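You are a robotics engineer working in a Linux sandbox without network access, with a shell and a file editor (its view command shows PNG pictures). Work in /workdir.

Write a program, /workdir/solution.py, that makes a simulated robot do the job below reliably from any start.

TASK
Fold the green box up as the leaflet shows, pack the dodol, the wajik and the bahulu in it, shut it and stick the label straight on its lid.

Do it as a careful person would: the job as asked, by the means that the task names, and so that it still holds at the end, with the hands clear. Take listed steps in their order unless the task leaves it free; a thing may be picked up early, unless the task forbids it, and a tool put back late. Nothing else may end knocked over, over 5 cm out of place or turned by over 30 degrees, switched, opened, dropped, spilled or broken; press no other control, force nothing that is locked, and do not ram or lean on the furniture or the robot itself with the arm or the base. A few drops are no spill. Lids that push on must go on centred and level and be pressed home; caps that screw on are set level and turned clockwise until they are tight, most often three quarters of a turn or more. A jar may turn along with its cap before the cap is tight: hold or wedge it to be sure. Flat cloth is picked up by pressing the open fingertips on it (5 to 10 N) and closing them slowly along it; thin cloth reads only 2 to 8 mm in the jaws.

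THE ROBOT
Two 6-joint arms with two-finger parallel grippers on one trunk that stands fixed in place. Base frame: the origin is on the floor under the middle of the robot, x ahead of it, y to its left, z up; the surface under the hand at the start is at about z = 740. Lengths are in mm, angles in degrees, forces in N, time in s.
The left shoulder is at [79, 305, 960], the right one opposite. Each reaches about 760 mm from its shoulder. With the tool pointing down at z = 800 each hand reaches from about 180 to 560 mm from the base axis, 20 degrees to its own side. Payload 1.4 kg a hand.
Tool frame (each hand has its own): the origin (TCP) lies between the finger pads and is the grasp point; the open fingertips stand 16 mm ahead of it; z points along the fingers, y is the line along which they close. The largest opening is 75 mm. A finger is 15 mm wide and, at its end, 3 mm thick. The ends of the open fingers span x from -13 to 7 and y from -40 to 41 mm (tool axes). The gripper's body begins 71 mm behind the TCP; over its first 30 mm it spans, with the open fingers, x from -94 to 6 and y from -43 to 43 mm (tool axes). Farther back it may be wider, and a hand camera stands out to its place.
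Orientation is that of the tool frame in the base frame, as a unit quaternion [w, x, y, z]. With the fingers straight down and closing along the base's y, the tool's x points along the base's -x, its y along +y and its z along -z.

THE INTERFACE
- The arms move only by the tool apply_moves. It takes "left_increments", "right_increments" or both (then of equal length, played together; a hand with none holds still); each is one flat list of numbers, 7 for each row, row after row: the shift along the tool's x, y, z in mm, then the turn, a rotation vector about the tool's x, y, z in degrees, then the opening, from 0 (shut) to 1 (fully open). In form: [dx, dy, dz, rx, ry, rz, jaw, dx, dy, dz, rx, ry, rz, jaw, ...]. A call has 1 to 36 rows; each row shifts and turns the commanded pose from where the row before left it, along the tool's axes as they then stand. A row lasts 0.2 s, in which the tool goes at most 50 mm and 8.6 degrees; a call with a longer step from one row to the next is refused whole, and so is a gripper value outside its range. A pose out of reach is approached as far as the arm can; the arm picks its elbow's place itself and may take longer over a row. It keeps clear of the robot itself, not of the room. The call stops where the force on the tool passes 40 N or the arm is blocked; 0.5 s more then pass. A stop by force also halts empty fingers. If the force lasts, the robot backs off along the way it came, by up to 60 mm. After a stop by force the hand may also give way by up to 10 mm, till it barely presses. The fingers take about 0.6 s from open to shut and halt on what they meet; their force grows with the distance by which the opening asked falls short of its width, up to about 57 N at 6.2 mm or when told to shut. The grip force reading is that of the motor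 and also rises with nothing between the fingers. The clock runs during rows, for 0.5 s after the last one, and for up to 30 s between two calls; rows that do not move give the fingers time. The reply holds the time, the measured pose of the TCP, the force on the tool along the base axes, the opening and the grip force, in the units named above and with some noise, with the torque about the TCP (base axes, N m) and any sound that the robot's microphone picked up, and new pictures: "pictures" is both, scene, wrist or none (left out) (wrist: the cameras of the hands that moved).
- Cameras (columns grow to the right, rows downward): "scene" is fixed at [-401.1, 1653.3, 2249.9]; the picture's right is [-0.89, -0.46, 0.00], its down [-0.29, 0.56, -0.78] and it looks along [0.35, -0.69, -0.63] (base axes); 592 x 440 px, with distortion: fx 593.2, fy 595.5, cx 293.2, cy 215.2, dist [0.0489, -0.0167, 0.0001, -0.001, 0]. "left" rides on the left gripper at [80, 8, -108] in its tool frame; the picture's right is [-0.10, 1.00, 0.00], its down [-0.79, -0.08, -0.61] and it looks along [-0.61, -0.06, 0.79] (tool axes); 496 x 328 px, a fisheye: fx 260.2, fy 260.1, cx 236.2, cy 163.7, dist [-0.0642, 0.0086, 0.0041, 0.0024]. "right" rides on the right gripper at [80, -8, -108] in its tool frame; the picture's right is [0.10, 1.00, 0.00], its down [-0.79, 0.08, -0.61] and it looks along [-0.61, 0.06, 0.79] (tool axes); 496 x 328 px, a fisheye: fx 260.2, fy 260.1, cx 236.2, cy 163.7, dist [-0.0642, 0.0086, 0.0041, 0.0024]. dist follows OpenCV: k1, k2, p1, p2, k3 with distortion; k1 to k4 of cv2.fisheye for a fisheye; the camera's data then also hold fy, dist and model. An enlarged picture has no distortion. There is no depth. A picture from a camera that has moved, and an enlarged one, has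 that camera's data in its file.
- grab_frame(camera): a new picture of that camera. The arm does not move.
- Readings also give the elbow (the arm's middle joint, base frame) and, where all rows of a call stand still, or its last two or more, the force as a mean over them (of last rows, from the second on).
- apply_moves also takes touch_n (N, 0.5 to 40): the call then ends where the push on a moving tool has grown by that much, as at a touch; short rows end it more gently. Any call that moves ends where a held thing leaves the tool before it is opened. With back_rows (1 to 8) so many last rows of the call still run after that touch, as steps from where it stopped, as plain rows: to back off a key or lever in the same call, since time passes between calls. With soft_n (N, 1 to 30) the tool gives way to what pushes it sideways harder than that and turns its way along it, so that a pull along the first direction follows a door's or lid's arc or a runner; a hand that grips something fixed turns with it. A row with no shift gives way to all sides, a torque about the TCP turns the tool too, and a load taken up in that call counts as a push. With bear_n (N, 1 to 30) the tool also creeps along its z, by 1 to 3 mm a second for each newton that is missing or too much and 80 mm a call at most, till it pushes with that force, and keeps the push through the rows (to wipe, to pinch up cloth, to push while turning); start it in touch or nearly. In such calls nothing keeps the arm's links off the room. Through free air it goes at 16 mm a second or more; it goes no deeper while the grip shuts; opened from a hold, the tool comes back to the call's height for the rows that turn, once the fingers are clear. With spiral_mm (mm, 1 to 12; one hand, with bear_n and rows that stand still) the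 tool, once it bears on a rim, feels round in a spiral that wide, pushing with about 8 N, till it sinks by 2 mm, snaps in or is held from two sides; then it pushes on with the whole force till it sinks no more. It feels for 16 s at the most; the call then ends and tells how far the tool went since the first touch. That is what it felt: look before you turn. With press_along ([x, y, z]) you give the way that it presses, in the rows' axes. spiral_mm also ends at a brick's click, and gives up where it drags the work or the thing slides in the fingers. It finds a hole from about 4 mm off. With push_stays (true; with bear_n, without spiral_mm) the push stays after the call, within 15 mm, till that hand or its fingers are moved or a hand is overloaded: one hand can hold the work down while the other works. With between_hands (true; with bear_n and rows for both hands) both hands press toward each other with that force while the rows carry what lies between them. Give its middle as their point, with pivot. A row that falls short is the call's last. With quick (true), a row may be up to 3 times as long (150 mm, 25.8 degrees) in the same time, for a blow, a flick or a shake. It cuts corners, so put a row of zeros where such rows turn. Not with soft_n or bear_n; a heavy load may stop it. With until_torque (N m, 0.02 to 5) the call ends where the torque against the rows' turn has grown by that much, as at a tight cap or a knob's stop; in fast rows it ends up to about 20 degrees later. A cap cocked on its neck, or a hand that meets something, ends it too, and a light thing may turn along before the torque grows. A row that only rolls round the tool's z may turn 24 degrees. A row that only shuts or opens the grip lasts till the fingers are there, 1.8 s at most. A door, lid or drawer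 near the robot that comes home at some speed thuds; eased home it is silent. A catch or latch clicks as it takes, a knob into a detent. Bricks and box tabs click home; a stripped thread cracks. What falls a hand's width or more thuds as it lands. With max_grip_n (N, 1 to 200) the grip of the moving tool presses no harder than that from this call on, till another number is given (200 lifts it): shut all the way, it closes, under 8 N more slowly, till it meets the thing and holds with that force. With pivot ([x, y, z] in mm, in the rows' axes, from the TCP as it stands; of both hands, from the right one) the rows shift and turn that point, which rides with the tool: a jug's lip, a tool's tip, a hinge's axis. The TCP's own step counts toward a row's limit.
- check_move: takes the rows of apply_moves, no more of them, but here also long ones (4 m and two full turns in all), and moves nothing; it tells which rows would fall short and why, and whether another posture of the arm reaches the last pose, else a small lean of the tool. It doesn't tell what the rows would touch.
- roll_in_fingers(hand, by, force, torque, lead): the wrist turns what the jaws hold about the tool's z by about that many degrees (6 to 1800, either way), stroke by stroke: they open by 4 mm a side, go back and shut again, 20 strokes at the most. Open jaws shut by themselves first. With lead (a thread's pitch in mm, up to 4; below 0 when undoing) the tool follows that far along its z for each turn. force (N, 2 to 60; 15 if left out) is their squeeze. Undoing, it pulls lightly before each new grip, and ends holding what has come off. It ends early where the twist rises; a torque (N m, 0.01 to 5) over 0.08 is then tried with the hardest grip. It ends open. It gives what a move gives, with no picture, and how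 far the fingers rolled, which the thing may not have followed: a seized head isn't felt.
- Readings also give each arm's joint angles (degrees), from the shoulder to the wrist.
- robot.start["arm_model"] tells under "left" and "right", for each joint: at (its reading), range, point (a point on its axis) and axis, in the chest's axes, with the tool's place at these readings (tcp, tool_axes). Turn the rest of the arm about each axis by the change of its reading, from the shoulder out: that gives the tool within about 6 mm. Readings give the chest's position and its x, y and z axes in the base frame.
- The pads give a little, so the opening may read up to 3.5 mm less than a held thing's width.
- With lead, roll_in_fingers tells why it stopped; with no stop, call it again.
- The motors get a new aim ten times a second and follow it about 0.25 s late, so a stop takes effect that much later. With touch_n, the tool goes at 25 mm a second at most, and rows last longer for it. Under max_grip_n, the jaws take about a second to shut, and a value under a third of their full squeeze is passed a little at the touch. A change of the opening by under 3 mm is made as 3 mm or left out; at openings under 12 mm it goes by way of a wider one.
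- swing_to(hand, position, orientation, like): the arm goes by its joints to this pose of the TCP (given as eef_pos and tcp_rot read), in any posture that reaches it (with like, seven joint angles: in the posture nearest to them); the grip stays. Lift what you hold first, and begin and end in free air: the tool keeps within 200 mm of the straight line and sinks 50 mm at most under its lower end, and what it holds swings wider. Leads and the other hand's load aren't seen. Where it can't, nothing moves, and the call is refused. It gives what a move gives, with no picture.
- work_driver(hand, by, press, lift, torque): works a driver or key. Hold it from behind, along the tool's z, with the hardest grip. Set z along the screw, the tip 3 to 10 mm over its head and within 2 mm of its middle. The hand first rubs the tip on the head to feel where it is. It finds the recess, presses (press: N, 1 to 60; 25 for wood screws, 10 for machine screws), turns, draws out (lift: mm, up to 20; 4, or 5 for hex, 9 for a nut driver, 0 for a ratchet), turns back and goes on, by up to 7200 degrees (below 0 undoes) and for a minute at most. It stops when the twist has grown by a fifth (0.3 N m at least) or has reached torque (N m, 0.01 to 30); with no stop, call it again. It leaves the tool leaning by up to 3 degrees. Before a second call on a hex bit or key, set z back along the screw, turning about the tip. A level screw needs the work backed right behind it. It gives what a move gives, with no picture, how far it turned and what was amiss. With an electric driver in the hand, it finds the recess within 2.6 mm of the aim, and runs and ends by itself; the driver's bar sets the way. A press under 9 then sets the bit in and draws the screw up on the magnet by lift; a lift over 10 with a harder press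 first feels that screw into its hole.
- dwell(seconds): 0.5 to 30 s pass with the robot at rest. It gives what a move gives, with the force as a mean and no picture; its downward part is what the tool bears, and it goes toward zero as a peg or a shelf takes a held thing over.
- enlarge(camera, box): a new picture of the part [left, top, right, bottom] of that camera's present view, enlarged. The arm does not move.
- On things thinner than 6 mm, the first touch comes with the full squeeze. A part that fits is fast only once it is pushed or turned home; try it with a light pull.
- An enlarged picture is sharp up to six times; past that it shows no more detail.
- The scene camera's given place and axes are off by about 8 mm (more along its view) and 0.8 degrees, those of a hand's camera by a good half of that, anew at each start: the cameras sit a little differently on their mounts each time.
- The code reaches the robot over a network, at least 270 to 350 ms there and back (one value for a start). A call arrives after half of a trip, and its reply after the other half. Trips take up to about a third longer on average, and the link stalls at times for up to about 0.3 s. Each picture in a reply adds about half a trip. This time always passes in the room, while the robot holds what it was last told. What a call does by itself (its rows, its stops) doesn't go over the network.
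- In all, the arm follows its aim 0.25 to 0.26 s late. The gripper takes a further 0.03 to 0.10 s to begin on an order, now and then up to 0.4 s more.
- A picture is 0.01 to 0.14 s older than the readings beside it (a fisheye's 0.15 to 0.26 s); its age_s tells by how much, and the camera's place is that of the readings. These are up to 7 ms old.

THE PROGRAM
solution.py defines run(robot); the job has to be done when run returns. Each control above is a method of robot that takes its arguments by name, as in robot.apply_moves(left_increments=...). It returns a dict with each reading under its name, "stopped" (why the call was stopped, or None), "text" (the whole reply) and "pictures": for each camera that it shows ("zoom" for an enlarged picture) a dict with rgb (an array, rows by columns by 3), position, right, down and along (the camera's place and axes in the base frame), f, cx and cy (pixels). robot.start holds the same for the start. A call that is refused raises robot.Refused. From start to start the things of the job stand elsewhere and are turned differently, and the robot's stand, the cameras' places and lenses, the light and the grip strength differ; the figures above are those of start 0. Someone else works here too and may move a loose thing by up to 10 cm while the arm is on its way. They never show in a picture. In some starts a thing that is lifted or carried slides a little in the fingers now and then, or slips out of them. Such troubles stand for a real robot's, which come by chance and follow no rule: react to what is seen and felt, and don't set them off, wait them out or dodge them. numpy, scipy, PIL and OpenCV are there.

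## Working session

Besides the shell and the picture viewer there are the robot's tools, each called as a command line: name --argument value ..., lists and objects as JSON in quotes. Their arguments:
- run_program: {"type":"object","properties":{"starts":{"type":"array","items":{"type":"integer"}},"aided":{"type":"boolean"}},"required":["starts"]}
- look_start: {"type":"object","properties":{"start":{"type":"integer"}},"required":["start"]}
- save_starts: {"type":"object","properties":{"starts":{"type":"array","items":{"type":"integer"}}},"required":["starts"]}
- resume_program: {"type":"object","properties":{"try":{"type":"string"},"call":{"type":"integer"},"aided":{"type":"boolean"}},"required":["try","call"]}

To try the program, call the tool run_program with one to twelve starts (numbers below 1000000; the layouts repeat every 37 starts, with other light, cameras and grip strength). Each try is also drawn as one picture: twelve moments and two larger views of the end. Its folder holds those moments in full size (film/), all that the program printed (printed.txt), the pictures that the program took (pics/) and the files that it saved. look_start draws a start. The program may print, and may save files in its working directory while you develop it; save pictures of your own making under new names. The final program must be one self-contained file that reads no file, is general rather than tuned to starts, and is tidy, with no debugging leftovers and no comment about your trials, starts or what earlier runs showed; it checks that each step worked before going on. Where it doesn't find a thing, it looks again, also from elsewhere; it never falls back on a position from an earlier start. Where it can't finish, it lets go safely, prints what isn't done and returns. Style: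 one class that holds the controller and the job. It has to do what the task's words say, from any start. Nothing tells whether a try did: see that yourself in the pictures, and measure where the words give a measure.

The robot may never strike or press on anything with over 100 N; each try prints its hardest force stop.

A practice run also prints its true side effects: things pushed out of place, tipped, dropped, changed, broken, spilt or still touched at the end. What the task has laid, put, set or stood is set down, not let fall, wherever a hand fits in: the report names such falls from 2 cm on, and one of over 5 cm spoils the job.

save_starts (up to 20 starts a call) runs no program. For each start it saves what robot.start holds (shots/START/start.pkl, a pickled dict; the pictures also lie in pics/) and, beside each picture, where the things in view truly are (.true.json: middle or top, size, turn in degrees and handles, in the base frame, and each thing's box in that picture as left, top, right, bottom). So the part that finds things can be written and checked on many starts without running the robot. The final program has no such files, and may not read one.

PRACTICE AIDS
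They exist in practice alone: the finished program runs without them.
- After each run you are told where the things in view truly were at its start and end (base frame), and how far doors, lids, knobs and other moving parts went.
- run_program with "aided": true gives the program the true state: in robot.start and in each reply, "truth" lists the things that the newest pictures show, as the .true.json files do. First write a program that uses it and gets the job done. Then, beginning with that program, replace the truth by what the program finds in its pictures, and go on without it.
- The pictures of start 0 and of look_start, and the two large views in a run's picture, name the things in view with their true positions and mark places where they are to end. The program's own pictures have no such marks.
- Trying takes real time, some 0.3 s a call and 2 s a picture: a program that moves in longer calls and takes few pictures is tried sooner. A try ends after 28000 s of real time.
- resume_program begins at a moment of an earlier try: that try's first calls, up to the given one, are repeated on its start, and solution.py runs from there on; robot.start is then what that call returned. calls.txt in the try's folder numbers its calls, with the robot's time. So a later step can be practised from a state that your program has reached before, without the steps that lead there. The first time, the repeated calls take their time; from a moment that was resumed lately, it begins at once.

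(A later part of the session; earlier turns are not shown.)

```bash
cd /workdir; cat dr.sh; sed -n 1,200p dry.py | head -120; ./st.sh 22 3 | tail -5
```

```text
#!/bin/bash
# dr.sh "starts" from stop
cd /workdir; python3 -c "print(*$1,sep='\n')" | xargs -P2 -I{} timeout ${T:-240} python3 dry.py "[{}]" $2 $3 > v/dry.txt 2>&1; sort -n v/dry.txt
import glob, pickle, sys, time, os, json, re, traceback
os.environ['OPENBLAS_NUM_THREADS']='1'
exec(''.join(open(f).read() for f in sorted(glob.glob('/workdir/src/[0-8]*.py'))))
np.set_printoptions(precision=0, suppress=True, linewidth=200)
EDGE={9:144,22:224,21:189,8:193,19:223}
class Dry(Packer):
    """Kinematics only."""
    def send(s, orders, **o): s.clock += .2*max(map(len,orders.values()))+.9
    def wait(s, t): s.clock += t
    def joints(s, h): return s.arms[h].q if hasattr(s.arms[h],'q') else Packer.joints(s,h)
    def width(s, h): return 9 if vars(s).get('rolling') and s.arms[h].jaw < 1 and s.arms[h].effort[2] > -3 else 46 if s.arms[h].load else max(s.arms[h].jaw, 2)
    def settle(s,*a,**k): s.clock += 1.5
    def adjust(s): pass
    def anchor(s, h): pass
    def press_tabs(s, job): s.clicks = 2; s.clock += 45
    def roll(s, job): s.rolling = True; Packer.roll(s, job); s.rolling = False
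    def shoot(s, h): s.clock += .6; return SimpleNamespace(hand=h,q=s.arms[h].q,found={k:v[1] for k,v in s.things.items()})
    def look(s,*a,**k): return None
    def slipped(s,*a): return 0*Z
    def seek(s, name): s.clock += 5; return
    def seek_label(s): s.clock += 5
    def await_jaws(s, h): s.clock += 1
    def view_inside(s): s.clock += 5
    def persist(s, lack, f, n):
        if 'dodol' in lack or 'not shut' in lack: pickle.dump(s.__dict__|dict(get_bearings=None), open(f'/workdir/sim/out/dry{s.n}_{lack.split()[1]}.pkl','wb'))
        if lack.split()[1] == STOP: raise Snag('stop')
        if s.skip and s.skip not in lack: return
        s.skip=None; Packer.persist(s, lack, f, n)
    def label_on_lid(s, m): return shift(m) if s.log[-1].startswith('lay') else None
    def begin(s, job):
        t=job.step.title
        s.log.append('>%d,%d,%d'%tuple(np.r_[job.way[-1,:2,3],heading(job.way[-1])]) if hasattr(job,'way') else re.sub(r' from.*','',t).replace('left ','l').replace('right ','r').replace('lever ','L').replace('fold ','F').replace('push ','P').replace(' the ','').replace(' ','').replace('wing','w').replace('inner','i').replace('front','f').replace('back','b').replace('ear','e').replace('tuck','t'))
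        Packer.begin(s, job); s.ok=True
    def nudge(s, job):
        Packer.nudge(s, job); s.log.append('nudge')
    def recover(s, e):
        if sum(x[0]=='!' for x in s.log)>6: raise RuntimeError('stuck')
        os.environ.get('TB') and traceback.print_exc()
        s.log.append('!'+str(e).split()[-1]); s.ok=False; Packer.recover(s,e)
    def inspect(s, h, after, *more):
        s.clock += 3
        if s.ok:
            s.angles.update(after)
            if s.log[-1]=='liftlid': s.angles['tuck']=28
            if any('outer' in k and v>85 for k,v in after.items()): s.angles.update({k:90 for k in s.angles if 'ear' in k and k.split()[0] in list(after)[0]},front=88,back=87)
            if len(s.log)>1 and s.log[-1]=='makeroom':
                for k,v in s.packed.items(): s.packed[k]=planar(np.sign(v[0,3])*54,3,0,3)
            if 'ear' not in s.log[-1] and s.log[-1][0] in '>F': s.box_places.append(s.box_places[-1]+s.random.normal(0,1,3)*(6,6,2))
        s.ok=False
def load(n, seed=0):
    st=pickle.load(open(f'/workdir/shots/{n}/start.pkl','rb')); p=Dry(SimpleNamespace(start=st)); p.log=[]; p.clock=95; p.ok=False; p.random=np.random.default_rng(seed)
    T={t['name']:t for f in glob.glob(f'/workdir/shots/{n}/pics/*.true.json') for t in json.load(open(f))['things']}
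    p.box_places=[np.r_[T['green box']['centre'][:2],T['green box']['yaw']]]
    for i,k in enumerate(SWEETS): t=T.get(k,dict(centre=[300+110*i,480],yaw=40*i)); p.note(k,planar(*t['centre'][:2],t['yaw']))
    t=T.get('label',dict(centre=[400,-380],yaw=-90)); L=planar(*t['centre'][:2],t['yaw']); p.note('label',L@shift(0,0,75)); p.note('feeder',L@shift(0,44,0))
    floor=carry(p.box,np.c_[p.panels['floor'].outline,np.zeros(4)])[:,0].min()
    p.table_edge=EDGE.get(n,min(floor-25,260,min(v[1][0,3] for v in p.things.values())-60))
    p.note_leaflet()
    p.get_bearings=lambda:None; p.T=T; p.n=n; p.skip=None
    return p
def again(n, stage):
    p=Dry.__new__(Dry); p.__dict__.update(pickle.load(open(f'/workdir/sim/out/dry{n}_{stage}.pkl','rb'))); p.get_bearings=lambda:None; p.skip=stage; p.log=[]; p.clock=0; p.note_leaflet(); [vars(a).setdefault('adrift',False) for a in p.arms.values()]; return p
FROM, STOP = (sys.argv[2:]+['-','-'])[:2]
def print(*a, **k): p.log.append(' '.join(map(str,a))) if 'again' not in a[0] else 0
if __name__=='__main__':
  for n in eval(sys.argv[1]):
    p=load(n%37,n) if FROM=='-' else again(n,FROM); t=time.time(); b=p.box_places[0]
    try: p.work()
    except RuntimeError: p.log.append(str({k:round(v) for k,v in p.angles.items() if v})+str(p.box_places[-1]))
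    except Exception: p.log.append(traceback.format_exc()[-400:])
    sys.stdout.write(f"{n} {b} edge {p.table_edge:.0f} | {len(p.log)} steps {sum(x[0]=='>' for x in p.log)} slides {p.clock:.0f}s cpu {time.time()-t:.0f} | {re.sub(r'(( [^ ]+){1,4}?)\1{2,}',r'\1 ...',' '+' '.join(p.log))}\n"); sys.stdout.flush()
[65] lift t=162.7 | r tip[-79.2 -75.5  27.1] err[-0.9  0.3  1.2] F[  9.  -11.9  23.2] w59.6 g14 B362,-56,741,-94,0 fw=47.3 liw=26.2 riw=26.3
[67] leave t=173.6 | r tip[-79.2 -86.4  68.3] err[-1.  -0.3  1.7] F[-7.4  5.2 -0.2] w75.0 g0 B366,-41,741,-99,0 fw=23.0 lfe=-0.6 liw=26.2 rfe=-0.6 riw
steps 4 fold
END Over()
[68] end t=173.8 B366,-41,741,-99,0 fw=23.0 lfe=-0.6 liw=26.2 rfe=-0.6 riw=26.3
```

```bash
cd /workdir; cp -r src src_040; cat > bgdry.sh <<'E'
#!/bin/bash
cd /workdir; for n in $1; do timeout 1500 nice -n 19 python3 dry.py "[$n]" >> $2 2>&1; done
E
chmod +x bgdry.sh; rm -f v/dryall.txt; nohup ./bgdry.sh "$(seq 0 26) $(seq 37 63)" v/dryall.txt > /dev/null 2>&1 &
```

```text
(no output)
```

run_program --starts '[1,4,6,10,11,12,16,17,18,20,25,26]' --aided true

```text
start 1: the program ran to its end; ended at 1470 s after 501 calls; force stops 0; side effects: none; picture: runs/040_start1/film.png
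truly, at the start (base frame, mm): green box middle [222.0, 133.0, 741.0], turned -87.0 degrees; dodol middle [528.0, 363.0, 749.0], turned -94.0 degrees; green box inside top [226.0, 133.0, 743.0], turned -87.0 degrees; wajik middle [393.0, 349.0, 749.0], turned 90.0 degrees; bahulu middle [381.0, 437.0, 749.0], turned -22.0 degrees; label middle [340.0, -264.0, 815.0], turned -61.0 degrees; green box right back ear middle [312.0, 19.0, 741.0], turned to 0.0 degrees (shut 90.0, open 0.0); green box right outer wall middle [229.0, 3.0, 741.0], turned to -0.0 degrees (shut 90.0, open 0.0); green box right wall top middle [231.0, -31.0, 741.0], turned to 0.0 degrees (shut 90.0, open 0.0); green box right inner wall middle [232.0, -66.0, 741.0], turned to 0.0 degrees (shut 90.0, open 0.0); green box back wall middle [308.0, 138.0, 741.0], turned to -0.0 degrees (shut 90.0, open 0.0); green box right front ear middle [144.0, 10.0, 741.0], turned to -0.0 degrees (shut 90.0, open 0.0); green box left wall top middle [214.0, 298.0, 741.0], turned to 0.0 degrees (shut 90.0, open 0.0); green box left inner wall middle [212.0, 332.0, 741.0], turned to 0.0 degrees (shut 90.0, open 0.0); green box right lid wing middle [397.0, 32.0, 741.0], turned to 0.0 degrees (shut 90.0, open 0.0); green box left outer wall middle [216.0, 263.0, 741.0], turned to -0.0 degrees (shut 90.0, open 0.0)
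truly, at the end (base frame, mm): green box middle [367.0, 41.0, 741.0], turned -99.0 degrees; dodol middle [528.0, 363.0, 749.0], turned -94.0 degrees; green box inside top [371.0, 40.0, 743.0], turned -99.0 degrees; wajik middle [392.0, 358.0, 749.0], turned 101.0 degrees; bahulu middle [381.0, 437.0, 749.0], turned -22.0 degrees; label middle [340.0, -264.0, 815.0], turned -61.0 degrees; green box left inner wall middle [390.0, 185.0, 822.0], turned to 45.6 degrees (shut 90.0, open 0.0); green box left lid wing middle [425.0, 134.0, 858.0], turned to 52.5 degrees (shut 90.0, open 0.0); green box right lid wing middle [409.0, -77.0, 857.0], turned to 1.2 degrees (shut 90.0, open 0.0); green box tuck flap middle [431.0, 31.0, 937.0], turned to 2.7 degrees (shut 90.0, open 0.0); green box left wall top middle [390.0, 184.0, 789.0], turned to 0.6 degrees (shut 90.0, open 0.0); green box left front ear middle [352.0, 142.0, 772.0], turned to 84.2 degrees (shut 90.0, open 0.0); green box left outer wall middle [386.0, 160.0, 764.0], turned to 45.6 degrees (shut 90.0, open 0.0); green box right wall top middle [352.0, -53.0, 805.0], turned to 78.8 degrees (shut 90.0, open 0.0); green box left back ear middle [414.0, 133.0, 773.0], turned to 82.9 degrees (shut 90.0, open 0.0); green box lid middle [427.0, 31.0, 857.0], turned to -0.6 degrees (shut 90.0, open 0.0)
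truly, parts that move: green box right back ear turns from 90 (shut) to 0 (open) degrees: 0 at the start, -14.9 to 126.6 on the way, 89.5 at the end; green box right outer wall turns from 90 (shut) to 0 (open) degrees: -0 at the start, -4.4 to 90.5 on the way, 89.6 at the end; green box right wall top turns from 90 (shut) to 0 (open) degrees: 0 at the start, -2.9 to 81.3 on the way, 78.8 at the end; green box right inner wall turns from 90 (shut) to 0 (open) degrees: 0 at the start, -0.3 to 124.3 on the way, 100.4 at the end; green box back wall turns from 90 (shut) to 0 (open) degrees: -0 at the start, -0.1 to 143.2 on the way, 88.2 at the end; green box right front ear turns from 90 (shut) to 0 (open) degrees: -0 at the start, -6.7 to 125.9 on the way, 89.5 at the end; green box left wall top turns from 90 (shut) to 0 (open) degrees: 0 at the start, -3 to 5.3 on the way, 0.6 at the end; green box left inner wall turns from 90 (shut) to 0 (open) degrees: 0 at the start, -0.3 to 108.1 on the way, 45.6 at the end

start 4: the program ran to its end; ended at 1362 s after 506 calls; force stops 0; side effects: none; picture: runs/040_start4/film.png
truly, at the start (base frame, mm): green box middle [366.0, -59.0, 741.0], turned -118.0 degrees; dodol middle [441.0, 276.0, 749.0], turned -58.0 degrees; green box inside top [370.0, -61.0, 743.0], turned -118.0 degrees; wajik middle [244.0, 259.0, 749.0], turned -40.0 degrees; bahulu middle [591.0, 73.0, 749.0], turned 77.0 degrees; label middle [532.0, -352.0, 815.0], turned -72.0 degrees; green box left front ear middle [348.0, 85.0, 741.0], turned to -0.0 degrees (shut 90.0, open 0.0); green box right back ear middle [385.0, -204.0, 741.0], turned to 0.0 degrees (shut 90.0, open 0.0); green box right outer wall middle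 [305.0, -174.0, 741.0], turned to -0.0 degrees (shut 90.0, open 0.0); green box right wall top middle [289.0, -205.0, 741.0], turned to 0.0 degrees (shut 90.0, open 0.0); green box right inner wall middle [273.0, -235.0, 741.0], turned to 0.0 degrees (shut 90.0, open 0.0); green box back wall middle [442.0, -100.0, 741.0], turned to -0.0 degrees (shut 90.0, open 0.0); green box left outer wall middle [427.0, 55.0, 741.0], turned to -0.0 degrees (shut 90.0, open 0.0); green box right lid wing middle [464.0, -236.0, 741.0], turned to 0.0 degrees (shut 90.0, open 0.0); green box left wall top middle [444.0, 86.0, 741.0], turned to 0.0 degrees (shut 90.0, open 0.0); green box right front ear middle [236.0, -125.0, 741.0], turned to -0.0 degrees (shut 90.0, open 0.0)
truly, at the end (base frame, mm): green box middle [414.0, -39.0, 741.0], turned -95.0 degrees; dodol middle [415.0, -5.0, 752.0], turned -96.0 degrees; green box inside top [418.0, -39.0, 743.0], turned -95.0 degrees; wajik middle [410.0, -70.0, 752.0], turned -98.0 degrees; bahulu middle [591.0, 73.0, 749.0], turned 77.0 degrees; label middle [532.0, -352.0, 815.0], turned -72.0 degrees; green box tuck flap middle [472.0, -44.0, 937.0], turned to 5.2 degrees (shut 90.0, open 0.0); green box front wall middle [360.0, -34.0, 773.0], turned to 89.3 degrees (shut 90.0, open 0.0); green box right wall top middle [406.0, -134.0, 805.0], turned to 81.2 degrees (shut 90.0, open 0.0); green box lid middle [472.0, -44.0, 857.0], turned to -1.5 degrees (shut 90.0, open 0.0); green box right lid wing middle [461.0, -154.0, 857.0], turned to 0.4 degrees (shut 90.0, open 0.0); green box right inner wall middle [406.0, -130.0, 775.0], turned to 98.1 degrees (shut 90.0, open 0.0); green box right outer wall middle [406.0, -137.0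, 773.0], turned to 89.6 degrees (shut 90.0, open 0.0); green box left wall top middle [423.0, 56.0, 805.0], turned to 76.5 degrees (shut 90.0, open 0.0); green box back wall middle [469.0, -44.0, 773.0], turned to 89.0 degrees (shut 90.0, open 0.0); green box left front ear middle [393.0, 59.0, 772.0], turned to 89.5 degrees (shut 90.0, open 0.0)
truly, parts that move: green box left front ear turns from 90 (shut) to 0 (open) degrees: -0 at the start, -7.6 to 126.3 on the way, 89.5 at the end; green box right back ear turns from 90 (shut) to 0 (open) degrees: 0 at the start, -11 to 132.6 on the way, 89.5 at the end; green box right outer wall turns from 90 (shut) to 0 (open) degrees: -0 at the start, -0.4 to 90.5 on the way, 89.6 at the end; green box right wall top turns from 90 (shut) to 0 (open) degrees: 0 at the start, -3 to 81.2 on the way, 81.2 at the end; green box right inner wall turns from 90 (shut) to 0 (open) degrees: 0 at the start, -0.1 to 139.8 on the way, 98.1 at the end; green box back wall turns from 90 (shut) to 0 (open) degrees: -0 at the start, -0 to 141.4 on the way, 89 at the end; green box left outer wall turns from 90 (shut) to 0 (open) degrees: -0 at the start, -0 to 90.9 on the way, 89.7 at the end; green box right lid wing turns from 90 (shut) to 0 (open) degrees: 0 at the start, 0 to 0.5 on the way, 0.4 at the end

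start 6: the program ran to its end; ended at 1672 s after 595 calls; force stops 1, the hardest at 40 N; side effects: none; picture: runs/040_start6/film.png
truly, at the start (base frame, mm): green box middle [251.0, -17.0, 741.0], turned -112.0 degrees; dodol middle [228.0, 349.0, 749.0], turned 73.0 degrees; green box inside top [255.0, -19.0, 743.0], turned -112.0 degrees; wajik middle [493.0, 248.0, 749.0], turned -53.0 degrees; bahulu middle [380.0, 325.0, 749.0], turned -139.0 degrees; label middle [304.0, -338.0, 815.0], turned -89.0 degrees; green box back wall middle [331.0, -49.0, 741.0], turned to -0.0 degrees (shut 90.0, open 0.0); green box left inner wall middle [325.0, 168.0, 741.0], turned to 0.0 degrees (shut 90.0, open 0.0); green box right back ear middle [285.0, -159.0, 741.0], turned to 0.0 degrees (shut 90.0, open 0.0); green box lid middle [409.0, -80.0, 741.0], turned to -0.0 degrees (shut 90.0, open 0.0); green box right lid wing middle [368.0, -182.0, 741.0], turned to 0.0 degrees (shut 90.0, open 0.0); green box left wall top middle [312.0, 136.0, 741.0], turned to 0.0 degrees (shut 90.0, open 0.0); green box right outer wall middle [203.0, -138.0, 741.0], turned to -0.0 degrees (shut 90.0, open 0.0); green box left outer wall middle [299.0, 103.0, 741.0], turned to -0.0 degrees (shut 90.0, open 0.0); green box tuck flap middle [483.0, -110.0, 741.0], turned to -0.0 degrees (shut 90.0, open 0.0); green box right wall top middle [190.0, -170.0, 741.0], turned to 0.0 degrees (shut 90.0, open 0.0)
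truly, at the end (base frame, mm): green box middle [363.0, -10.0, 741.0], turned -77.0 degrees; dodol middle [347.0, 47.0, 752.0], turned -77.0 degrees; green box inside top [367.0, -9.0, 743.0], turned -77.0 degrees; wajik middle [375.0, -66.0, 752.0], turned -73.0 degrees; bahulu middle [364.0, -10.0, 752.0], turned -76.0 degrees; label middle [304.0, -338.0, 815.0], turned -89.0 degrees; green box right wall top middle [386.0, -103.0, 805.0], turned to 86.1 degrees (shut 90.0, open 0.0); green box right lid wing middle [410.0, -88.0, 856.0], turned to 91.4 degrees (shut 90.0, open 0.0); green box tuck flap middle [398.0, -2.0, 934.0], turned to 24.8 degrees (shut 90.0, open 0.0); green box right outer wall middle [386.0, -106.0, 773.0], turned to 89.6 degrees (shut 90.0, open 0.0); green box front wall middle [311.0, -23.0, 773.0], turned to 90.6 degrees (shut 90.0, open 0.0); green box lid middle [413.0, 2.0, 857.0], turned to 1.3 degrees (shut 90.0, open 0.0); green box back wall middle [415.0, 2.0, 773.0], turned to 91.1 degrees (shut 90.0, open 0.0); green box left lid wing middle [370.0, 81.0, 856.0], turned to 89.7 degrees (shut 90.0, open 0.0); green box left wall top middle [341.0, 82.0, 805.0], turned to 81.5 degrees (shut 90.0, open 0.0); green box left inner wall middle [342.0, 79.0, 775.0], turned to 97.7 degrees (shut 90.0, open 0.0)
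truly, parts that move: green box back wall turns from 90 (shut) to 0 (open) degrees: -0 at the start, -0 to 143.5 on the way, 91.1 at the end; green box left inner wall turns from 90 (shut) to 0 (open) degrees: 0 at the start, -0.5 to 124.2 on the way, 97.7 at the end; green box right back ear turns from 90 (shut) to 0 (open) degrees: 0 at the start, -16 to 132.9 on the way, 89.5 at the end; green box lid turns from 90 (shut) to 0 (open) degrees: -0 at the start, -1.5 to 8.3 on the way, 1.3 at the end; green box right lid wing turns from 90 (shut) to 0 (open) degrees: 0 at the start, 0 to 153.7 on the way, 91.4 at the end; green box left wall top turns from 90 (shut) to 0 (open) degrees: 0 at the start, -2.6 to 85.2 on the way, 81.5 at the end; green box right outer wall turns from 90 (shut) to 0 (open) degrees: -0 at the start, -2.9 to 90.5 on the way, 89.6 at the end; green box left outer wall turns from 90 (shut) to 0 (open) degrees: -0 at the start, -0 to 94.7 on the way, 89.6 at the end

start 10: the program ran to its end; ended at 2192 s after 756 calls; force stops 1, the hardest at 40 N; side effects: none; picture: runs/040_start10/film.png
truly, at the start (base frame, mm): green box middle [325.0, 72.0, 741.0], turned -140.0 degrees; dodol middle [526.0, 366.0, 749.0], turned 51.0 degrees; green box inside top [328.0, 69.0, 743.0], turned -140.0 degrees; wajik middle [304.0, 327.0, 749.0], turned 10.0 degrees; bahulu middle [213.0, 289.0, 749.0], turned -162.0 degrees; label middle [324.0, -292.0, 815.0], turned -114.0 degrees; green box right back ear middle [289.0, -69.0, 741.0], turned to 0.0 degrees (shut 90.0, open 0.0); green box right outer wall middle [226.0, -12.0, 741.0], turned to -0.0 degrees (shut 90.0, open 0.0); green box left front ear middle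 [362.0, 212.0, 741.0], turned to -0.0 degrees (shut 90.0, open 0.0); green box right wall top middle [199.0, -35.0, 741.0], turned to -0.0 degrees (shut 90.0, open 0.0); green box right inner wall middle [173.0, -57.0, 741.0], turned to -0.0 degrees (shut 90.0, open 0.0); green box back wall middle [380.0, 6.0, 741.0], turned to -0.0 degrees (shut 90.0, open 0.0); green box right lid wing middle [350.0, -129.0, 741.0], turned to 0.0 degrees (shut 90.0, open 0.0); green box right front ear middle [180.0, 59.0, 741.0], turned to -0.0 degrees (shut 90.0, open 0.0); green box lid middle [434.0, -58.0, 741.0], turned to -0.0 degrees (shut 90.0, open 0.0); green box front wall middle [270.0, 137.0, 741.0], turned to 0.0 degrees (shut 90.0, open 0.0)
truly, at the end (base frame, mm): green box middle [394.0, 136.0, 741.0], turned -101.0 degrees; dodol middle [400.0, 189.0, 752.0], turned 77.0 degrees; green box inside top [398.0, 135.0, 743.0], turned -101.0 degrees; wajik middle [386.0, 77.0, 752.0], turned 83.0 degrees; bahulu middle [394.0, 131.0, 752.0], turned -100.0 degrees; label middle [324.0, -292.0, 815.0], turned -114.0 degrees; green box tuck flap middle [436.0, 128.0, 936.0], turned to 17.2 degrees (shut 90.0, open 0.0); green box lid middle [445.0, 126.0, 857.0], turned to 0.2 degrees (shut 90.0, open 0.0); green box right lid wing middle [407.0, 45.0, 857.0], turned to 90.2 degrees (shut 90.0, open 0.0); green box left lid wing middle [439.0, 216.0, 857.0], turned to 89.2 degrees (shut 90.0, open 0.0); green box right wall top middle [377.0, 42.0, 805.0], turned to 80.1 degrees (shut 90.0, open 0.0); green box left wall top middle [412.0, 229.0, 805.0], turned to 78.2 degrees (shut 90.0, open 0.0); green box front wall middle [341.0, 146.0, 773.0], turned to 90.2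 degrees (shut 90.0, open 0.0); label feeder middle [363.0, -309.0, 777.0], turned -114.0 degrees; green box right inner wall middle [377.0, 46.0, 775.0], turned to 99.1 degrees (shut 90.0, open 0.0); green box back wall middle [447.0, 126.0, 773.0], turned to 90.9 degrees (shut 90.0, open 0.0)
truly, parts that move: green box right back ear turns from 90 (shut) to 0 (open) degrees: 0 at the start, -21.7 to 129.1 on the way, 89.5 at the end; green box right outer wall turns from 90 (shut) to 0 (open) degrees: -0 at the start, -0.1 to 90.5 on the way, 89.6 at the end; green box left front ear turns from 90 (shut) to 0 (open) degrees: -0 at the start, -9.5 to 127.4 on the way, 89.5 at the end; green box right wall top turns from 90 (shut) to 0 (open) degrees: -0 at the start, -1.4 to 80.4 on the way, 80.1 at the end; green box right inner wall turns from 90 (shut) to 0 (open) degrees: -0 at the start, -0.3 to 133.9 on the way, 99.1 at the end; green box back wall turns from 90 (shut) to 0 (open) degrees: -0 at the start, -0 to 145.6 on the way, 90.9 at the end; green box right lid wing turns from 90 (shut) to 0 (open) degrees: 0 at the start, 0 to 150.7 on the way, 90.2 at the end; green box right front ear turns from 90 (shut) to 0 (open) degrees: -0 at the start, -9.5 to 141.3 on the way, 89.5 at the end

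start 11: the program ran to its end; ended at 147 s after 78 calls; force stops 0; side effects: none; picture: runs/040_start11/film.png
truly, at the start (base frame, mm): green box middle [369.0, 140.0, 741.0], turned -171.0 degrees; dodol middle [607.0, 324.0, 749.0], turned 45.0 degrees; green box inside top [369.0, 136.0, 743.0], turned -171.0 degrees; wajik middle [220.0, 339.0, 749.0], turned -152.0 degrees; bahulu middle [440.0, 397.0, 749.0], turned -84.0 degrees; label middle [254.0, -271.0, 815.0], turned -84.0 degrees; green box front wall middle [354.0, 224.0, 741.0], turned to 0.0 degrees (shut 90.0, open 0.0); green box right back ear middle [265.0, 38.0, 741.0], turned to 0.0 degrees (shut 90.0, open 0.0); green box right lid wing middle [288.0, -45.0, 741.0], turned to 0.0 degrees (shut 90.0, open 0.0); green box left front ear middle [472.0, 243.0, 741.0], turned to -0.0 degrees (shut 90.0, open 0.0); green box right outer wall middle [240.0, 119.0, 741.0], turned to -0.0 degrees (shut 90.0, open 0.0); green box back wall middle [383.0, 56.0, 741.0], turned to -0.0 degrees (shut 90.0, open 0.0); green box lid middle [396.0, -27.0, 741.0], turned to -0.0 degrees (shut 90.0, open 0.0); green box right wall top middle [206.0, 113.0, 741.0], turned to 0.0 degrees (shut 90.0, open 0.0); green box right front ear middle [238.0, 204.0, 741.0], turned to -0.0 degrees (shut 90.0, open 0.0); green box right inner wall middle [172.0, 107.0, 741.0], turned to 0.0 degrees (shut 90.0, open 0.0)
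truly, at the end (base frame, mm): green box middle [369.0, 140.0, 741.0], turned -171.0 degrees; dodol middle [607.0, 324.0, 749.0], turned 45.0 degrees; green box inside top [369.0, 136.0, 743.0], turned -171.0 degrees; wajik middle [220.0, 339.0, 749.0], turned -152.0 degrees; bahulu middle [440.0, 397.0, 749.0], turned -84.0 degrees; label middle [254.0, -271.0, 815.0], turned -84.0 degrees; green box front wall middle [354.0, 224.0, 741.0], turned to 0.0 degrees (shut 90.0, open 0.0); green box right front ear middle [238.0, 204.0, 741.0], turned to -0.0 degrees (shut 90.0, open 0.0); label feeder middle [297.0, -266.0, 777.0], turned -84.0 degrees; green box left front ear middle [472.0, 243.0, 741.0], turned to -0.0 degrees (shut 90.0, open 0.0); green box right outer wall middle [240.0, 119.0, 741.0], turned to -0.0 degrees (shut 90.0, open 0.0); green box right wall top middle [206.0, 113.0, 741.0], turned to 0.0 degrees (shut 90.0, open 0.0); green box right inner wall middle [172.0, 107.0, 741.0], turned to 0.0 degrees (shut 90.0, open 0.0); green box left outer wall middle [497.0, 162.0, 741.0], turned to -0.0 degrees (shut 90.0, open 0.0); green box left wall top middle [531.0, 167.0, 741.0], turned to 0.0 degrees (shut 90.0, open 0.0); green box right back ear middle [265.0, 38.0, 741.0], turned to 0.0 degrees (shut 90.0, open 0.0)
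truly, parts that move: green box front wall turns from 90 (shut) to 0 (open) degrees: 0 at the start, 0 to 0 on the way, 0 at the end; green box right back ear turns from 90 (shut) to 0 (open) degrees: 0 at the start, 0 to 0 on the way, 0 at the end; green box right lid wing turns from 90 (shut) to 0 (open) degrees: 0 at the start, 0 to 0 on the way, 0 at the end; green box left front ear turns from 90 (shut) to 0 (open) degrees: -0 at the start, -0 to -0 on the way, -0 at the end; green box right outer wall turns from 90 (shut) to 0 (open) degrees: -0 at the start, -0 to -0 on the way, -0 at the end; green box back wall turns from 90 (shut) to 0 (open) degrees: -0 at the start, -0 to -0 on the way, -0 at the end; green box lid turns from 90 (shut) to 0 (open) degrees: -0 at the start, -0 to -0 on the way, -0 at the end; green box right wall top turns from 90 (shut) to 0 (open) degrees: 0 at the start, 0 to 0 on the way, 0 at the end

start 12: the program ran to its end; ended at 1495 s after 452 calls; force stops 10, the hardest at 42 N; side effects: none; picture: runs/040_start12/film.png
truly, at the start (base frame, mm): green box middle [389.0, 88.0, 741.0], turned 53.0 degrees; dodol middle [639.0, 388.0, 749.0], turned -169.0 degrees; green box inside top [385.0, 90.0, 743.0], turned 53.0 degrees; wajik middle [425.0, 375.0, 749.0], turned 19.0 degrees; bahulu middle [635.0, 276.0, 749.0], turned -15.0 degrees; label middle [564.0, -211.0, 815.0], turned -70.0 degrees; green box right lid wing middle [319.0, 278.0, 741.0], turned to 0.0 degrees (shut 90.0, open 0.0); green box right back ear middle [393.0, 233.0, 741.0], turned to 0.0 degrees (shut 90.0, open 0.0); green box right wall top middle [488.0, 220.0, 741.0], turned to 0.0 degrees (shut 90.0, open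 0.0); green box right outer wall middle [467.0, 192.0, 741.0], turned to -0.0 degrees (shut 90.0, open 0.0); green box right inner wall middle [508.0, 247.0, 741.0], turned to 0.0 degrees (shut 90.0, open 0.0); green box lid middle [253.0, 190.0, 741.0], turned to -0.0 degrees (shut 90.0, open 0.0); green box back wall middle [320.0, 139.0, 741.0], turned to -0.0 degrees (shut 90.0, open 0.0); green box tuck flap middle [189.0, 238.0, 741.0], turned to -0.0 degrees (shut 90.0, open 0.0); green box right front ear middle [527.0, 132.0, 741.0], turned to -0.0 degrees (shut 90.0, open 0.0); green box left lid wing middle [187.0, 101.0, 741.0], turned to 0.0 degrees (shut 90.0, open 0.0)
truly, at the end (base frame, mm): green box middle [507.0, -5.0, 741.0], turned 36.0 degrees; dodol middle [639.0, 388.0, 749.0], turned -169.0 degrees; green box inside top [505.0, -2.0, 743.0], turned 36.0 degrees; wajik middle [425.0, 375.0, 749.0], turned 19.0 degrees; bahulu middle [635.0, 276.0, 749.0], turned -15.0 degrees; label middle [564.0, -211.0, 815.0], turned -70.0 degrees; green box left inner wall middle [418.0, -70.0, 810.0], turned to 74.7 degrees (shut 90.0, open 0.0); green box right front ear middle [610.0, 25.0, 775.0], turned to 75.0 degrees (shut 90.0, open 0.0); green box left lid wing middle [354.0, 17.0, 843.0], turned to 0.3 degrees (shut 90.0, open 0.0); green box left wall top middle [395.0, -87.0, 794.0], turned to 29.1 degrees (shut 90.0, open 0.0); green box right back ear middle [561.0, 88.0, 778.0], turned to 81.1 degrees (shut 90.0, open 0.0); green box right inner wall middle [665.0, 111.0, 758.0], turned to 23.2 degrees (shut 90.0, open 0.0); green box right outer wall middle [612.0, 72.0, 743.0], turned to 2.3 degrees (shut 90.0, open 0.0); green box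 right wall top middle [640.0, 92.0, 744.0], turned to 0.5 degrees (shut 90.0, open 0.0); green box right lid wing middle [532.0, 148.0, 843.0], turned to -1.4 degrees (shut 90.0, open 0.0); green box left front ear middle [448.0, -93.0, 775.0], turned to 78.7 degrees (shut 90.0, open 0.0)
truly, parts that move: green box right lid wing turns from 90 (shut) to 0 (open) degrees: 0 at the start, -1.4 to 0.1 on the way, -1.4 at the end; green box right back ear turns from 90 (shut) to 0 (open) degrees: 0 at the start, -4.1 to 136.9 on the way, 81.1 at the end; green box right wall top turns from 90 (shut) to 0 (open) degrees: 0 at the start, -0.2 to 2 on the way, 0.5 at the end; green box right outer wall turns from 90 (shut) to 0 (open) degrees: -0 at the start, -1.2 to 17.6 on the way, 2.3 at the end; green box right inner wall turns from 90 (shut) to 0 (open) degrees: 0 at the start, -0.2 to 47.7 on the way, 23.2 at the end; green box lid turns from 90 (shut) to 0 (open) degrees: -0 at the start, -16.3 to 6 on the way, -16.3 at the end; green box back wall turns from 90 (shut) to 0 (open) degrees: -0 at the start, -0.1 to 143.5 on the way, 68.8 at the end; green box tuck flap turns from 90 (shut) to 0 (open) degrees: -0 at the start, -15.4 to 54 on the way, -0.9 at the end

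start 16: the program ran to its end; ended at 1824 s after 619 calls; force stops 0; side effects: none; picture: runs/040_start16/film.png
truly, at the start (base frame, mm): green box middle [541.0, 69.0, 741.0], turned 121.0 degrees; dodol middle [671.0, 373.0, 749.0], turned 31.0 degrees; green box inside top [537.0, 67.0, 743.0], turned 121.0 degrees; wajik middle [449.0, 377.0, 749.0], turned -13.0 degrees; bahulu middle [334.0, 316.0, 749.0], turned -56.0 degrees; label middle [558.0, -236.0, 815.0], turned -126.0 degrees; green box tuck flap middle [327.0, -61.0, 741.0], turned to -0.0 degrees (shut 90.0, open 0.0); green box right lid wing middle [338.0, 75.0, 741.0], turned to 0.0 degrees (shut 90.0, open 0.0); green box lid middle [396.0, -19.0, 741.0], turned to -0.0 degrees (shut 90.0, open 0.0); green box right back ear middle [407.0, 126.0, 741.0], turned to 0.0 degrees (shut 90.0, open 0.0); green box back wall middle [467.0, 24.0, 741.0], turned to -0.0 degrees (shut 90.0, open 0.0); green box left lid wing middle [453.0, -114.0, 741.0], turned to 0.0 degrees (shut 90.0, open 0.0); green box right inner wall middle [437.0, 239.0, 741.0], turned to 0.0 degrees (shut 90.0, open 0.0); green box right wall top middle [455.0, 210.0, 741.0], turned to 0.0 degrees (shut 90.0, open 0.0); green box left back ear middle [530.0, -77.0, 741.0], turned to 0.0 degrees (shut 90.0, open 0.0); green box right outer wall middle [473.0, 180.0, 741.0], turned to -0.0 degrees (shut 90.0, open 0.0)
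truly, at the end (base frame, mm): green box middle [452.0, -42.0, 741.0], turned -109.0 degrees; dodol middle [671.0, 373.0, 749.0], turned 31.0 degrees; green box inside top [456.0, -43.0, 743.0], turned -109.0 degrees; wajik middle [449.0, 377.0, 749.0], turned -13.0 degrees; bahulu middle [334.0, 316.0, 749.0], turned -56.0 degrees; label middle [558.0, -236.0, 815.0], turned -126.0 degrees; green box lid middle [507.0, -61.0, 857.0], turned to -0.4 degrees (shut 90.0, open 0.0); green box tuck flap middle [507.0, -61.0, 937.0], turned to 5.8 degrees (shut 90.0, open 0.0); green box back wall middle [504.0, -60.0, 773.0], turned to 88.5 degrees (shut 90.0, open 0.0); green box front wall middle [400.0, -24.0, 773.0], turned to 87.0 degrees (shut 90.0, open 0.0); green box right lid wing middle [471.0, -165.0, 857.0], turned to -0.8 degrees (shut 90.0, open 0.0); green box left wall top middle [483.0, 48.0, 805.0], turned to 83.4 degrees (shut 90.0, open 0.0); green box right back ear middle [450.0, -144.0, 772.0], turned to 84.4 degrees (shut 90.0, open 0.0); green box left lid wing middle [542.0, 43.0, 857.0], turned to 0.3 degrees (shut 90.0, open 0.0); green box right front ear middle [390.0, -124.0, 773.0], turned to 83.0 degrees (shut 90.0, open 0.0); green box left inner wall middle [482.0, 44.0, 774.0], turned to 95.9 degrees (shut 90.0, open 0.0)
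truly, parts that move: green box tuck flap turns from 90 (shut) to 0 (open) degrees: -0 at the start, -15.7 to 72.2 on the way, 5.8 at the end; green box right lid wing turns from 90 (shut) to 0 (open) degrees: 0 at the start, -1.4 to 1 on the way, -0.8 at the end; green box lid turns from 90 (shut) to 0 (open) degrees: -0 at the start, -0.5 to 8.2 on the way, -0.4 at the end; green box right back ear turns from 90 (shut) to 0 (open) degrees: 0 at the start, -10.8 to 135.3 on the way, 84.4 at the end; green box back wall turns from 90 (shut) to 0 (open) degrees: -0 at the start, -0.4 to 146.7 on the way, 88.5 at the end; green box left lid wing turns from 90 (shut) to 0 (open) degrees: 0 at the start, 0 to 0.4 on the way, 0.3 at the end; green box right inner wall turns from 90 (shut) to 0 (open) degrees: 0 at the start, -0.3 to 80.3 on the way, 33.3 at the end; green box right wall top turns from 90 (shut) to 0 (open) degrees: 0 at the start, -3.1 to 10.2 on the way, 0.3 at the end

start 17: the program ran to its end; ended at 2048 s after 705 calls; force stops 0; side effects: none; picture: runs/040_start17/film.png
truly, at the start (base frame, mm): green box middle [524.0, 63.0, 741.0], turned 72.0 degrees; dodol middle [525.0, 402.0, 749.0], turned 42.0 degrees; green box inside top [520.0, 64.0, 743.0], turned 72.0 degrees; wajik middle [394.0, 534.0, 749.0], turned -65.0 degrees; bahulu middle [310.0, 282.0, 749.0], turned 92.0 degrees; label middle [388.0, -309.0, 815.0], turned -50.0 degrees; green box left lid wing middle [328.0, 10.0, 741.0], turned to 0.0 degrees (shut 90.0, open 0.0); green box right lid wing middle [396.0, 220.0, 741.0], turned to 0.0 degrees (shut 90.0, open 0.0); green box tuck flap middle [286.0, 140.0, 741.0], turned to -0.0 degrees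 (shut 90.0, open 0.0); green box left back ear middle [407.0, -24.0, 741.0], turned to 0.0 degrees (shut 90.0, open 0.0); green box lid middle [362.0, 115.0, 741.0], turned to -0.0 degrees (shut 90.0, open 0.0); green box right back ear middle [480.0, 202.0, 741.0], turned to 0.0 degrees (shut 90.0, open 0.0); green box left inner wall middle [462.0, -126.0, 741.0], turned to 0.0 degrees (shut 90.0, open 0.0); green box left wall top middle [473.0, -94.0, 741.0], turned to 0.0 degrees (shut 90.0, open 0.0); green box back wall middle [442.0, 89.0, 741.0], turned to -0.0 degrees (shut 90.0, open 0.0); green box left outer wall middle [484.0, -61.0, 741.0], turned to -0.0 degrees (shut 90.0, open 0.0)
truly, at the end (base frame, mm): green box middle [344.0, 38.0, 741.0], turned -62.0 degrees; label middle [349.0, 26.0, 805.0], turned -63.0 degrees; green box lid middle [344.0, 38.0, 804.0], turned to 89.9 degrees (shut 90.0, open 0.0); green box left wall top middle [300.0, 122.0, 805.0], turned to 79.1 degrees (shut 90.0, open 0.0); green box back wall middle [391.0, 62.0, 773.0], turned to 91.1 degrees (shut 90.0, open 0.0); green box tuck flap middle [299.0, 14.0, 774.0], turned to 89.7 degrees (shut 90.0, open 0.0); green box right wall top middle [388.0, -47.0, 805.0], turned to 81.6 degrees (shut 90.0, open 0.0); green box front wall middle [296.0, 12.0, 773.0], turned to 89.3 degrees (shut 90.0, open 0.0); green box left lid wing middle [304.0, 115.0, 780.0], turned to 89.1 degrees (shut 90.0, open 0.0); green box right lid wing middle [385.0, -39.0, 780.0], turned to 89.0 degrees (shut 90.0, open 0.0); green box left inner wall middle [302.0, 119.0, 775.0], turned to 100.1 degrees (shut 90.0, open 0.0); green box left outer wall middle [298.0, 125.0, 773.0], turned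 to 89.7 degrees (shut 90.0, open 0.0); green box right inner wall middle [387.0, -43.0, 775.0], turned to 97.6 degrees (shut 90.0, open 0.0); green box left front ear middle [273.0, 108.0, 772.0], turned to 89.5 degrees (shut 90.0, open 0.0); green box right outer wall middle [390.0, -50.0, 773.0], turned to 89.6 degrees (shut 90.0, open 0.0); label feeder middle [421.0, -282.0, 777.0], turned -50.0 degrees
truly, parts that move: green box left lid wing turns from 90 (shut) to 0 (open) degrees: 0 at the start, -6.9 to 150.4 on the way, 89.1 at the end; green box right lid wing turns from 90 (shut) to 0 (open) degrees: 0 at the start, 0 to 148.7 on the way, 89 at the end; green box tuck flap turns from 90 (shut) to 0 (open) degrees: -0 at the start, -10.7 to 146.4 on the way, 89.7 at the end; green box left back ear turns from 90 (shut) to 0 (open) degrees: 0 at the start, -22.7 to 131.8 on the way, 89.5 at the end; green box lid turns from 90 (shut) to 0 (open) degrees: -0 at the start, -1.1 to 91.5 on the way, 89.9 at the end; green box right back ear turns from 90 (shut) to 0 (open) degrees: 0 at the start, -9.4 to 129.1 on the way, 89.5 at the end; green box left inner wall turns from 90 (shut) to 0 (open) degrees: 0 at the start, 0 to 128.3 on the way, 100.1 at the end; green box left wall top turns from 90 (shut) to 0 (open) degrees: 0 at the start, -0.7 to 83.1 on the way, 79.1 at the end

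start 18: the program ran to its end; ended at 1422 s after 477 calls; force stops 0; side effects: none; picture: runs/040_start18/film.png
truly, at the start (base frame, mm): green box middle [440.0, -18.0, 741.0], turned -63.0 degrees; dodol middle [582.0, 296.0, 749.0], turned 52.0 degrees; green box inside top [444.0, -17.0, 743.0], turned -63.0 degrees; wajik middle [715.0, 310.0, 749.0], turned 29.0 degrees; bahulu middle [460.0, 468.0, 749.0], turned 62.0 degrees; label middle [489.0, -323.0, 815.0], turned -64.0 degrees; green box left inner wall middle [349.0, 158.0, 741.0], turned to 0.0 degrees (shut 90.0, open 0.0); green box left wall top middle [365.0, 128.0, 741.0], turned to 0.0 degrees (shut 90.0, open 0.0); green box left outer wall middle [381.0, 97.0, 741.0], turned to -0.0 degrees (shut 90.0, open 0.0); green box left back ear middle [460.0, 126.0, 741.0], turned to 0.0 degrees (shut 90.0, open 0.0); green box left front ear middle [311.0, 48.0, 741.0], turned to -0.0 degrees (shut 90.0, open 0.0); green box left lid wing middle [540.0, 157.0, 741.0], turned to 0.0 degrees (shut 90.0, open 0.0); label feeder middle [527.0, -304.0, 777.0], turned -64.0 degrees; green box right front ear middle [420.0, -163.0, 741.0], turned to -0.0 degrees (shut 90.0, open 0.0); green box back wall middle [516.0, 21.0, 741.0], turned to -0.0 degrees (shut 90.0, open 0.0); green box lid middle [591.0, 60.0, 741.0], turned to -0.0 degrees (shut 90.0, open 0.0)
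truly, at the end (base frame, mm): green box middle [441.0, 25.0, 741.0], turned -82.0 degrees; dodol middle [582.0, 296.0, 749.0], turned 52.0 degrees; green box inside top [445.0, 26.0, 743.0], turned -82.0 degrees; wajik middle [715.0, 310.0, 749.0], turned 29.0 degrees; bahulu middle [460.0, 468.0, 749.0], turned 62.0 degrees; label middle [489.0, -323.0, 815.0], turned -64.0 degrees; green box left wall top middle [428.0, 120.0, 804.0], turned to 91.2 degrees (shut 90.0, open 0.0); green box front wall middle [386.0, 18.0, 773.0], turned to 88.0 degrees (shut 90.0, open 0.0); green box left front ear middle [397.0, 115.0, 772.0], turned to 89.5 degrees (shut 90.0, open 0.0); green box lid middle [499.0, 33.0, 857.0], turned to -0.2 degrees (shut 90.0, open 0.0); green box left inner wall middle [429.0, 116.0, 773.0], turned to 88.2 degrees (shut 90.0, open 0.0); green box left outer wall middle [428.0, 123.0, 773.0], turned to 89.5 degrees (shut 90.0, open 0.0); green box left lid wing middle [484.0, 142.0, 857.0], turned to 0.6 degrees (shut 90.0, open 0.0); green box tuck flap middle [503.0, 33.0, 937.0], turned to -2.1 degrees (shut 90.0, open 0.0); green box back wall middle [495.0, 32.0, 773.0], turned to 87.9 degrees (shut 90.0, open 0.0); green box right front ear middle [422.0, -75.0, 772.0], turned to 84.1 degrees (shut 90.0, open 0.0)
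truly, parts that move: green box left inner wall turns from 90 (shut) to 0 (open) degrees: 0 at the start, -0.2 to 124.2 on the way, 88.2 at the end; green box left wall top turns from 90 (shut) to 0 (open) degrees: 0 at the start, -2.6 to 91.4 on the way, 91.2 at the end; green box left outer wall turns from 90 (shut) to 0 (open) degrees: -0 at the start, -0.1 to 94.1 on the way, 89.5 at the end; green box left back ear turns from 90 (shut) to 0 (open) degrees: 0 at the start, -13.9 to 123.4 on the way, 89.5 at the end; green box left front ear turns from 90 (shut) to 0 (open) degrees: -0 at the start, -11.8 to 129.1 on the way, 89.5 at the end; green box left lid wing turns from 90 (shut) to 0 (open) degrees: 0 at the start, 0 to 0.7 on the way, 0.6 at the end; green box right front ear turns from 90 (shut) to 0 (open) degrees: -0 at the start, -11.8 to 128.2 on the way, 84.1 at the end; green box back wall turns from 90 (shut) to 0 (open) degrees: -0 at the start, -0.1 to 142.8 on the way, 87.9 at the end

start 20: the program ran to its end; ended at 1638 s after 524 calls; force stops 1, the hardest at 40 N; side effects: none; picture: runs/040_start20/film.png
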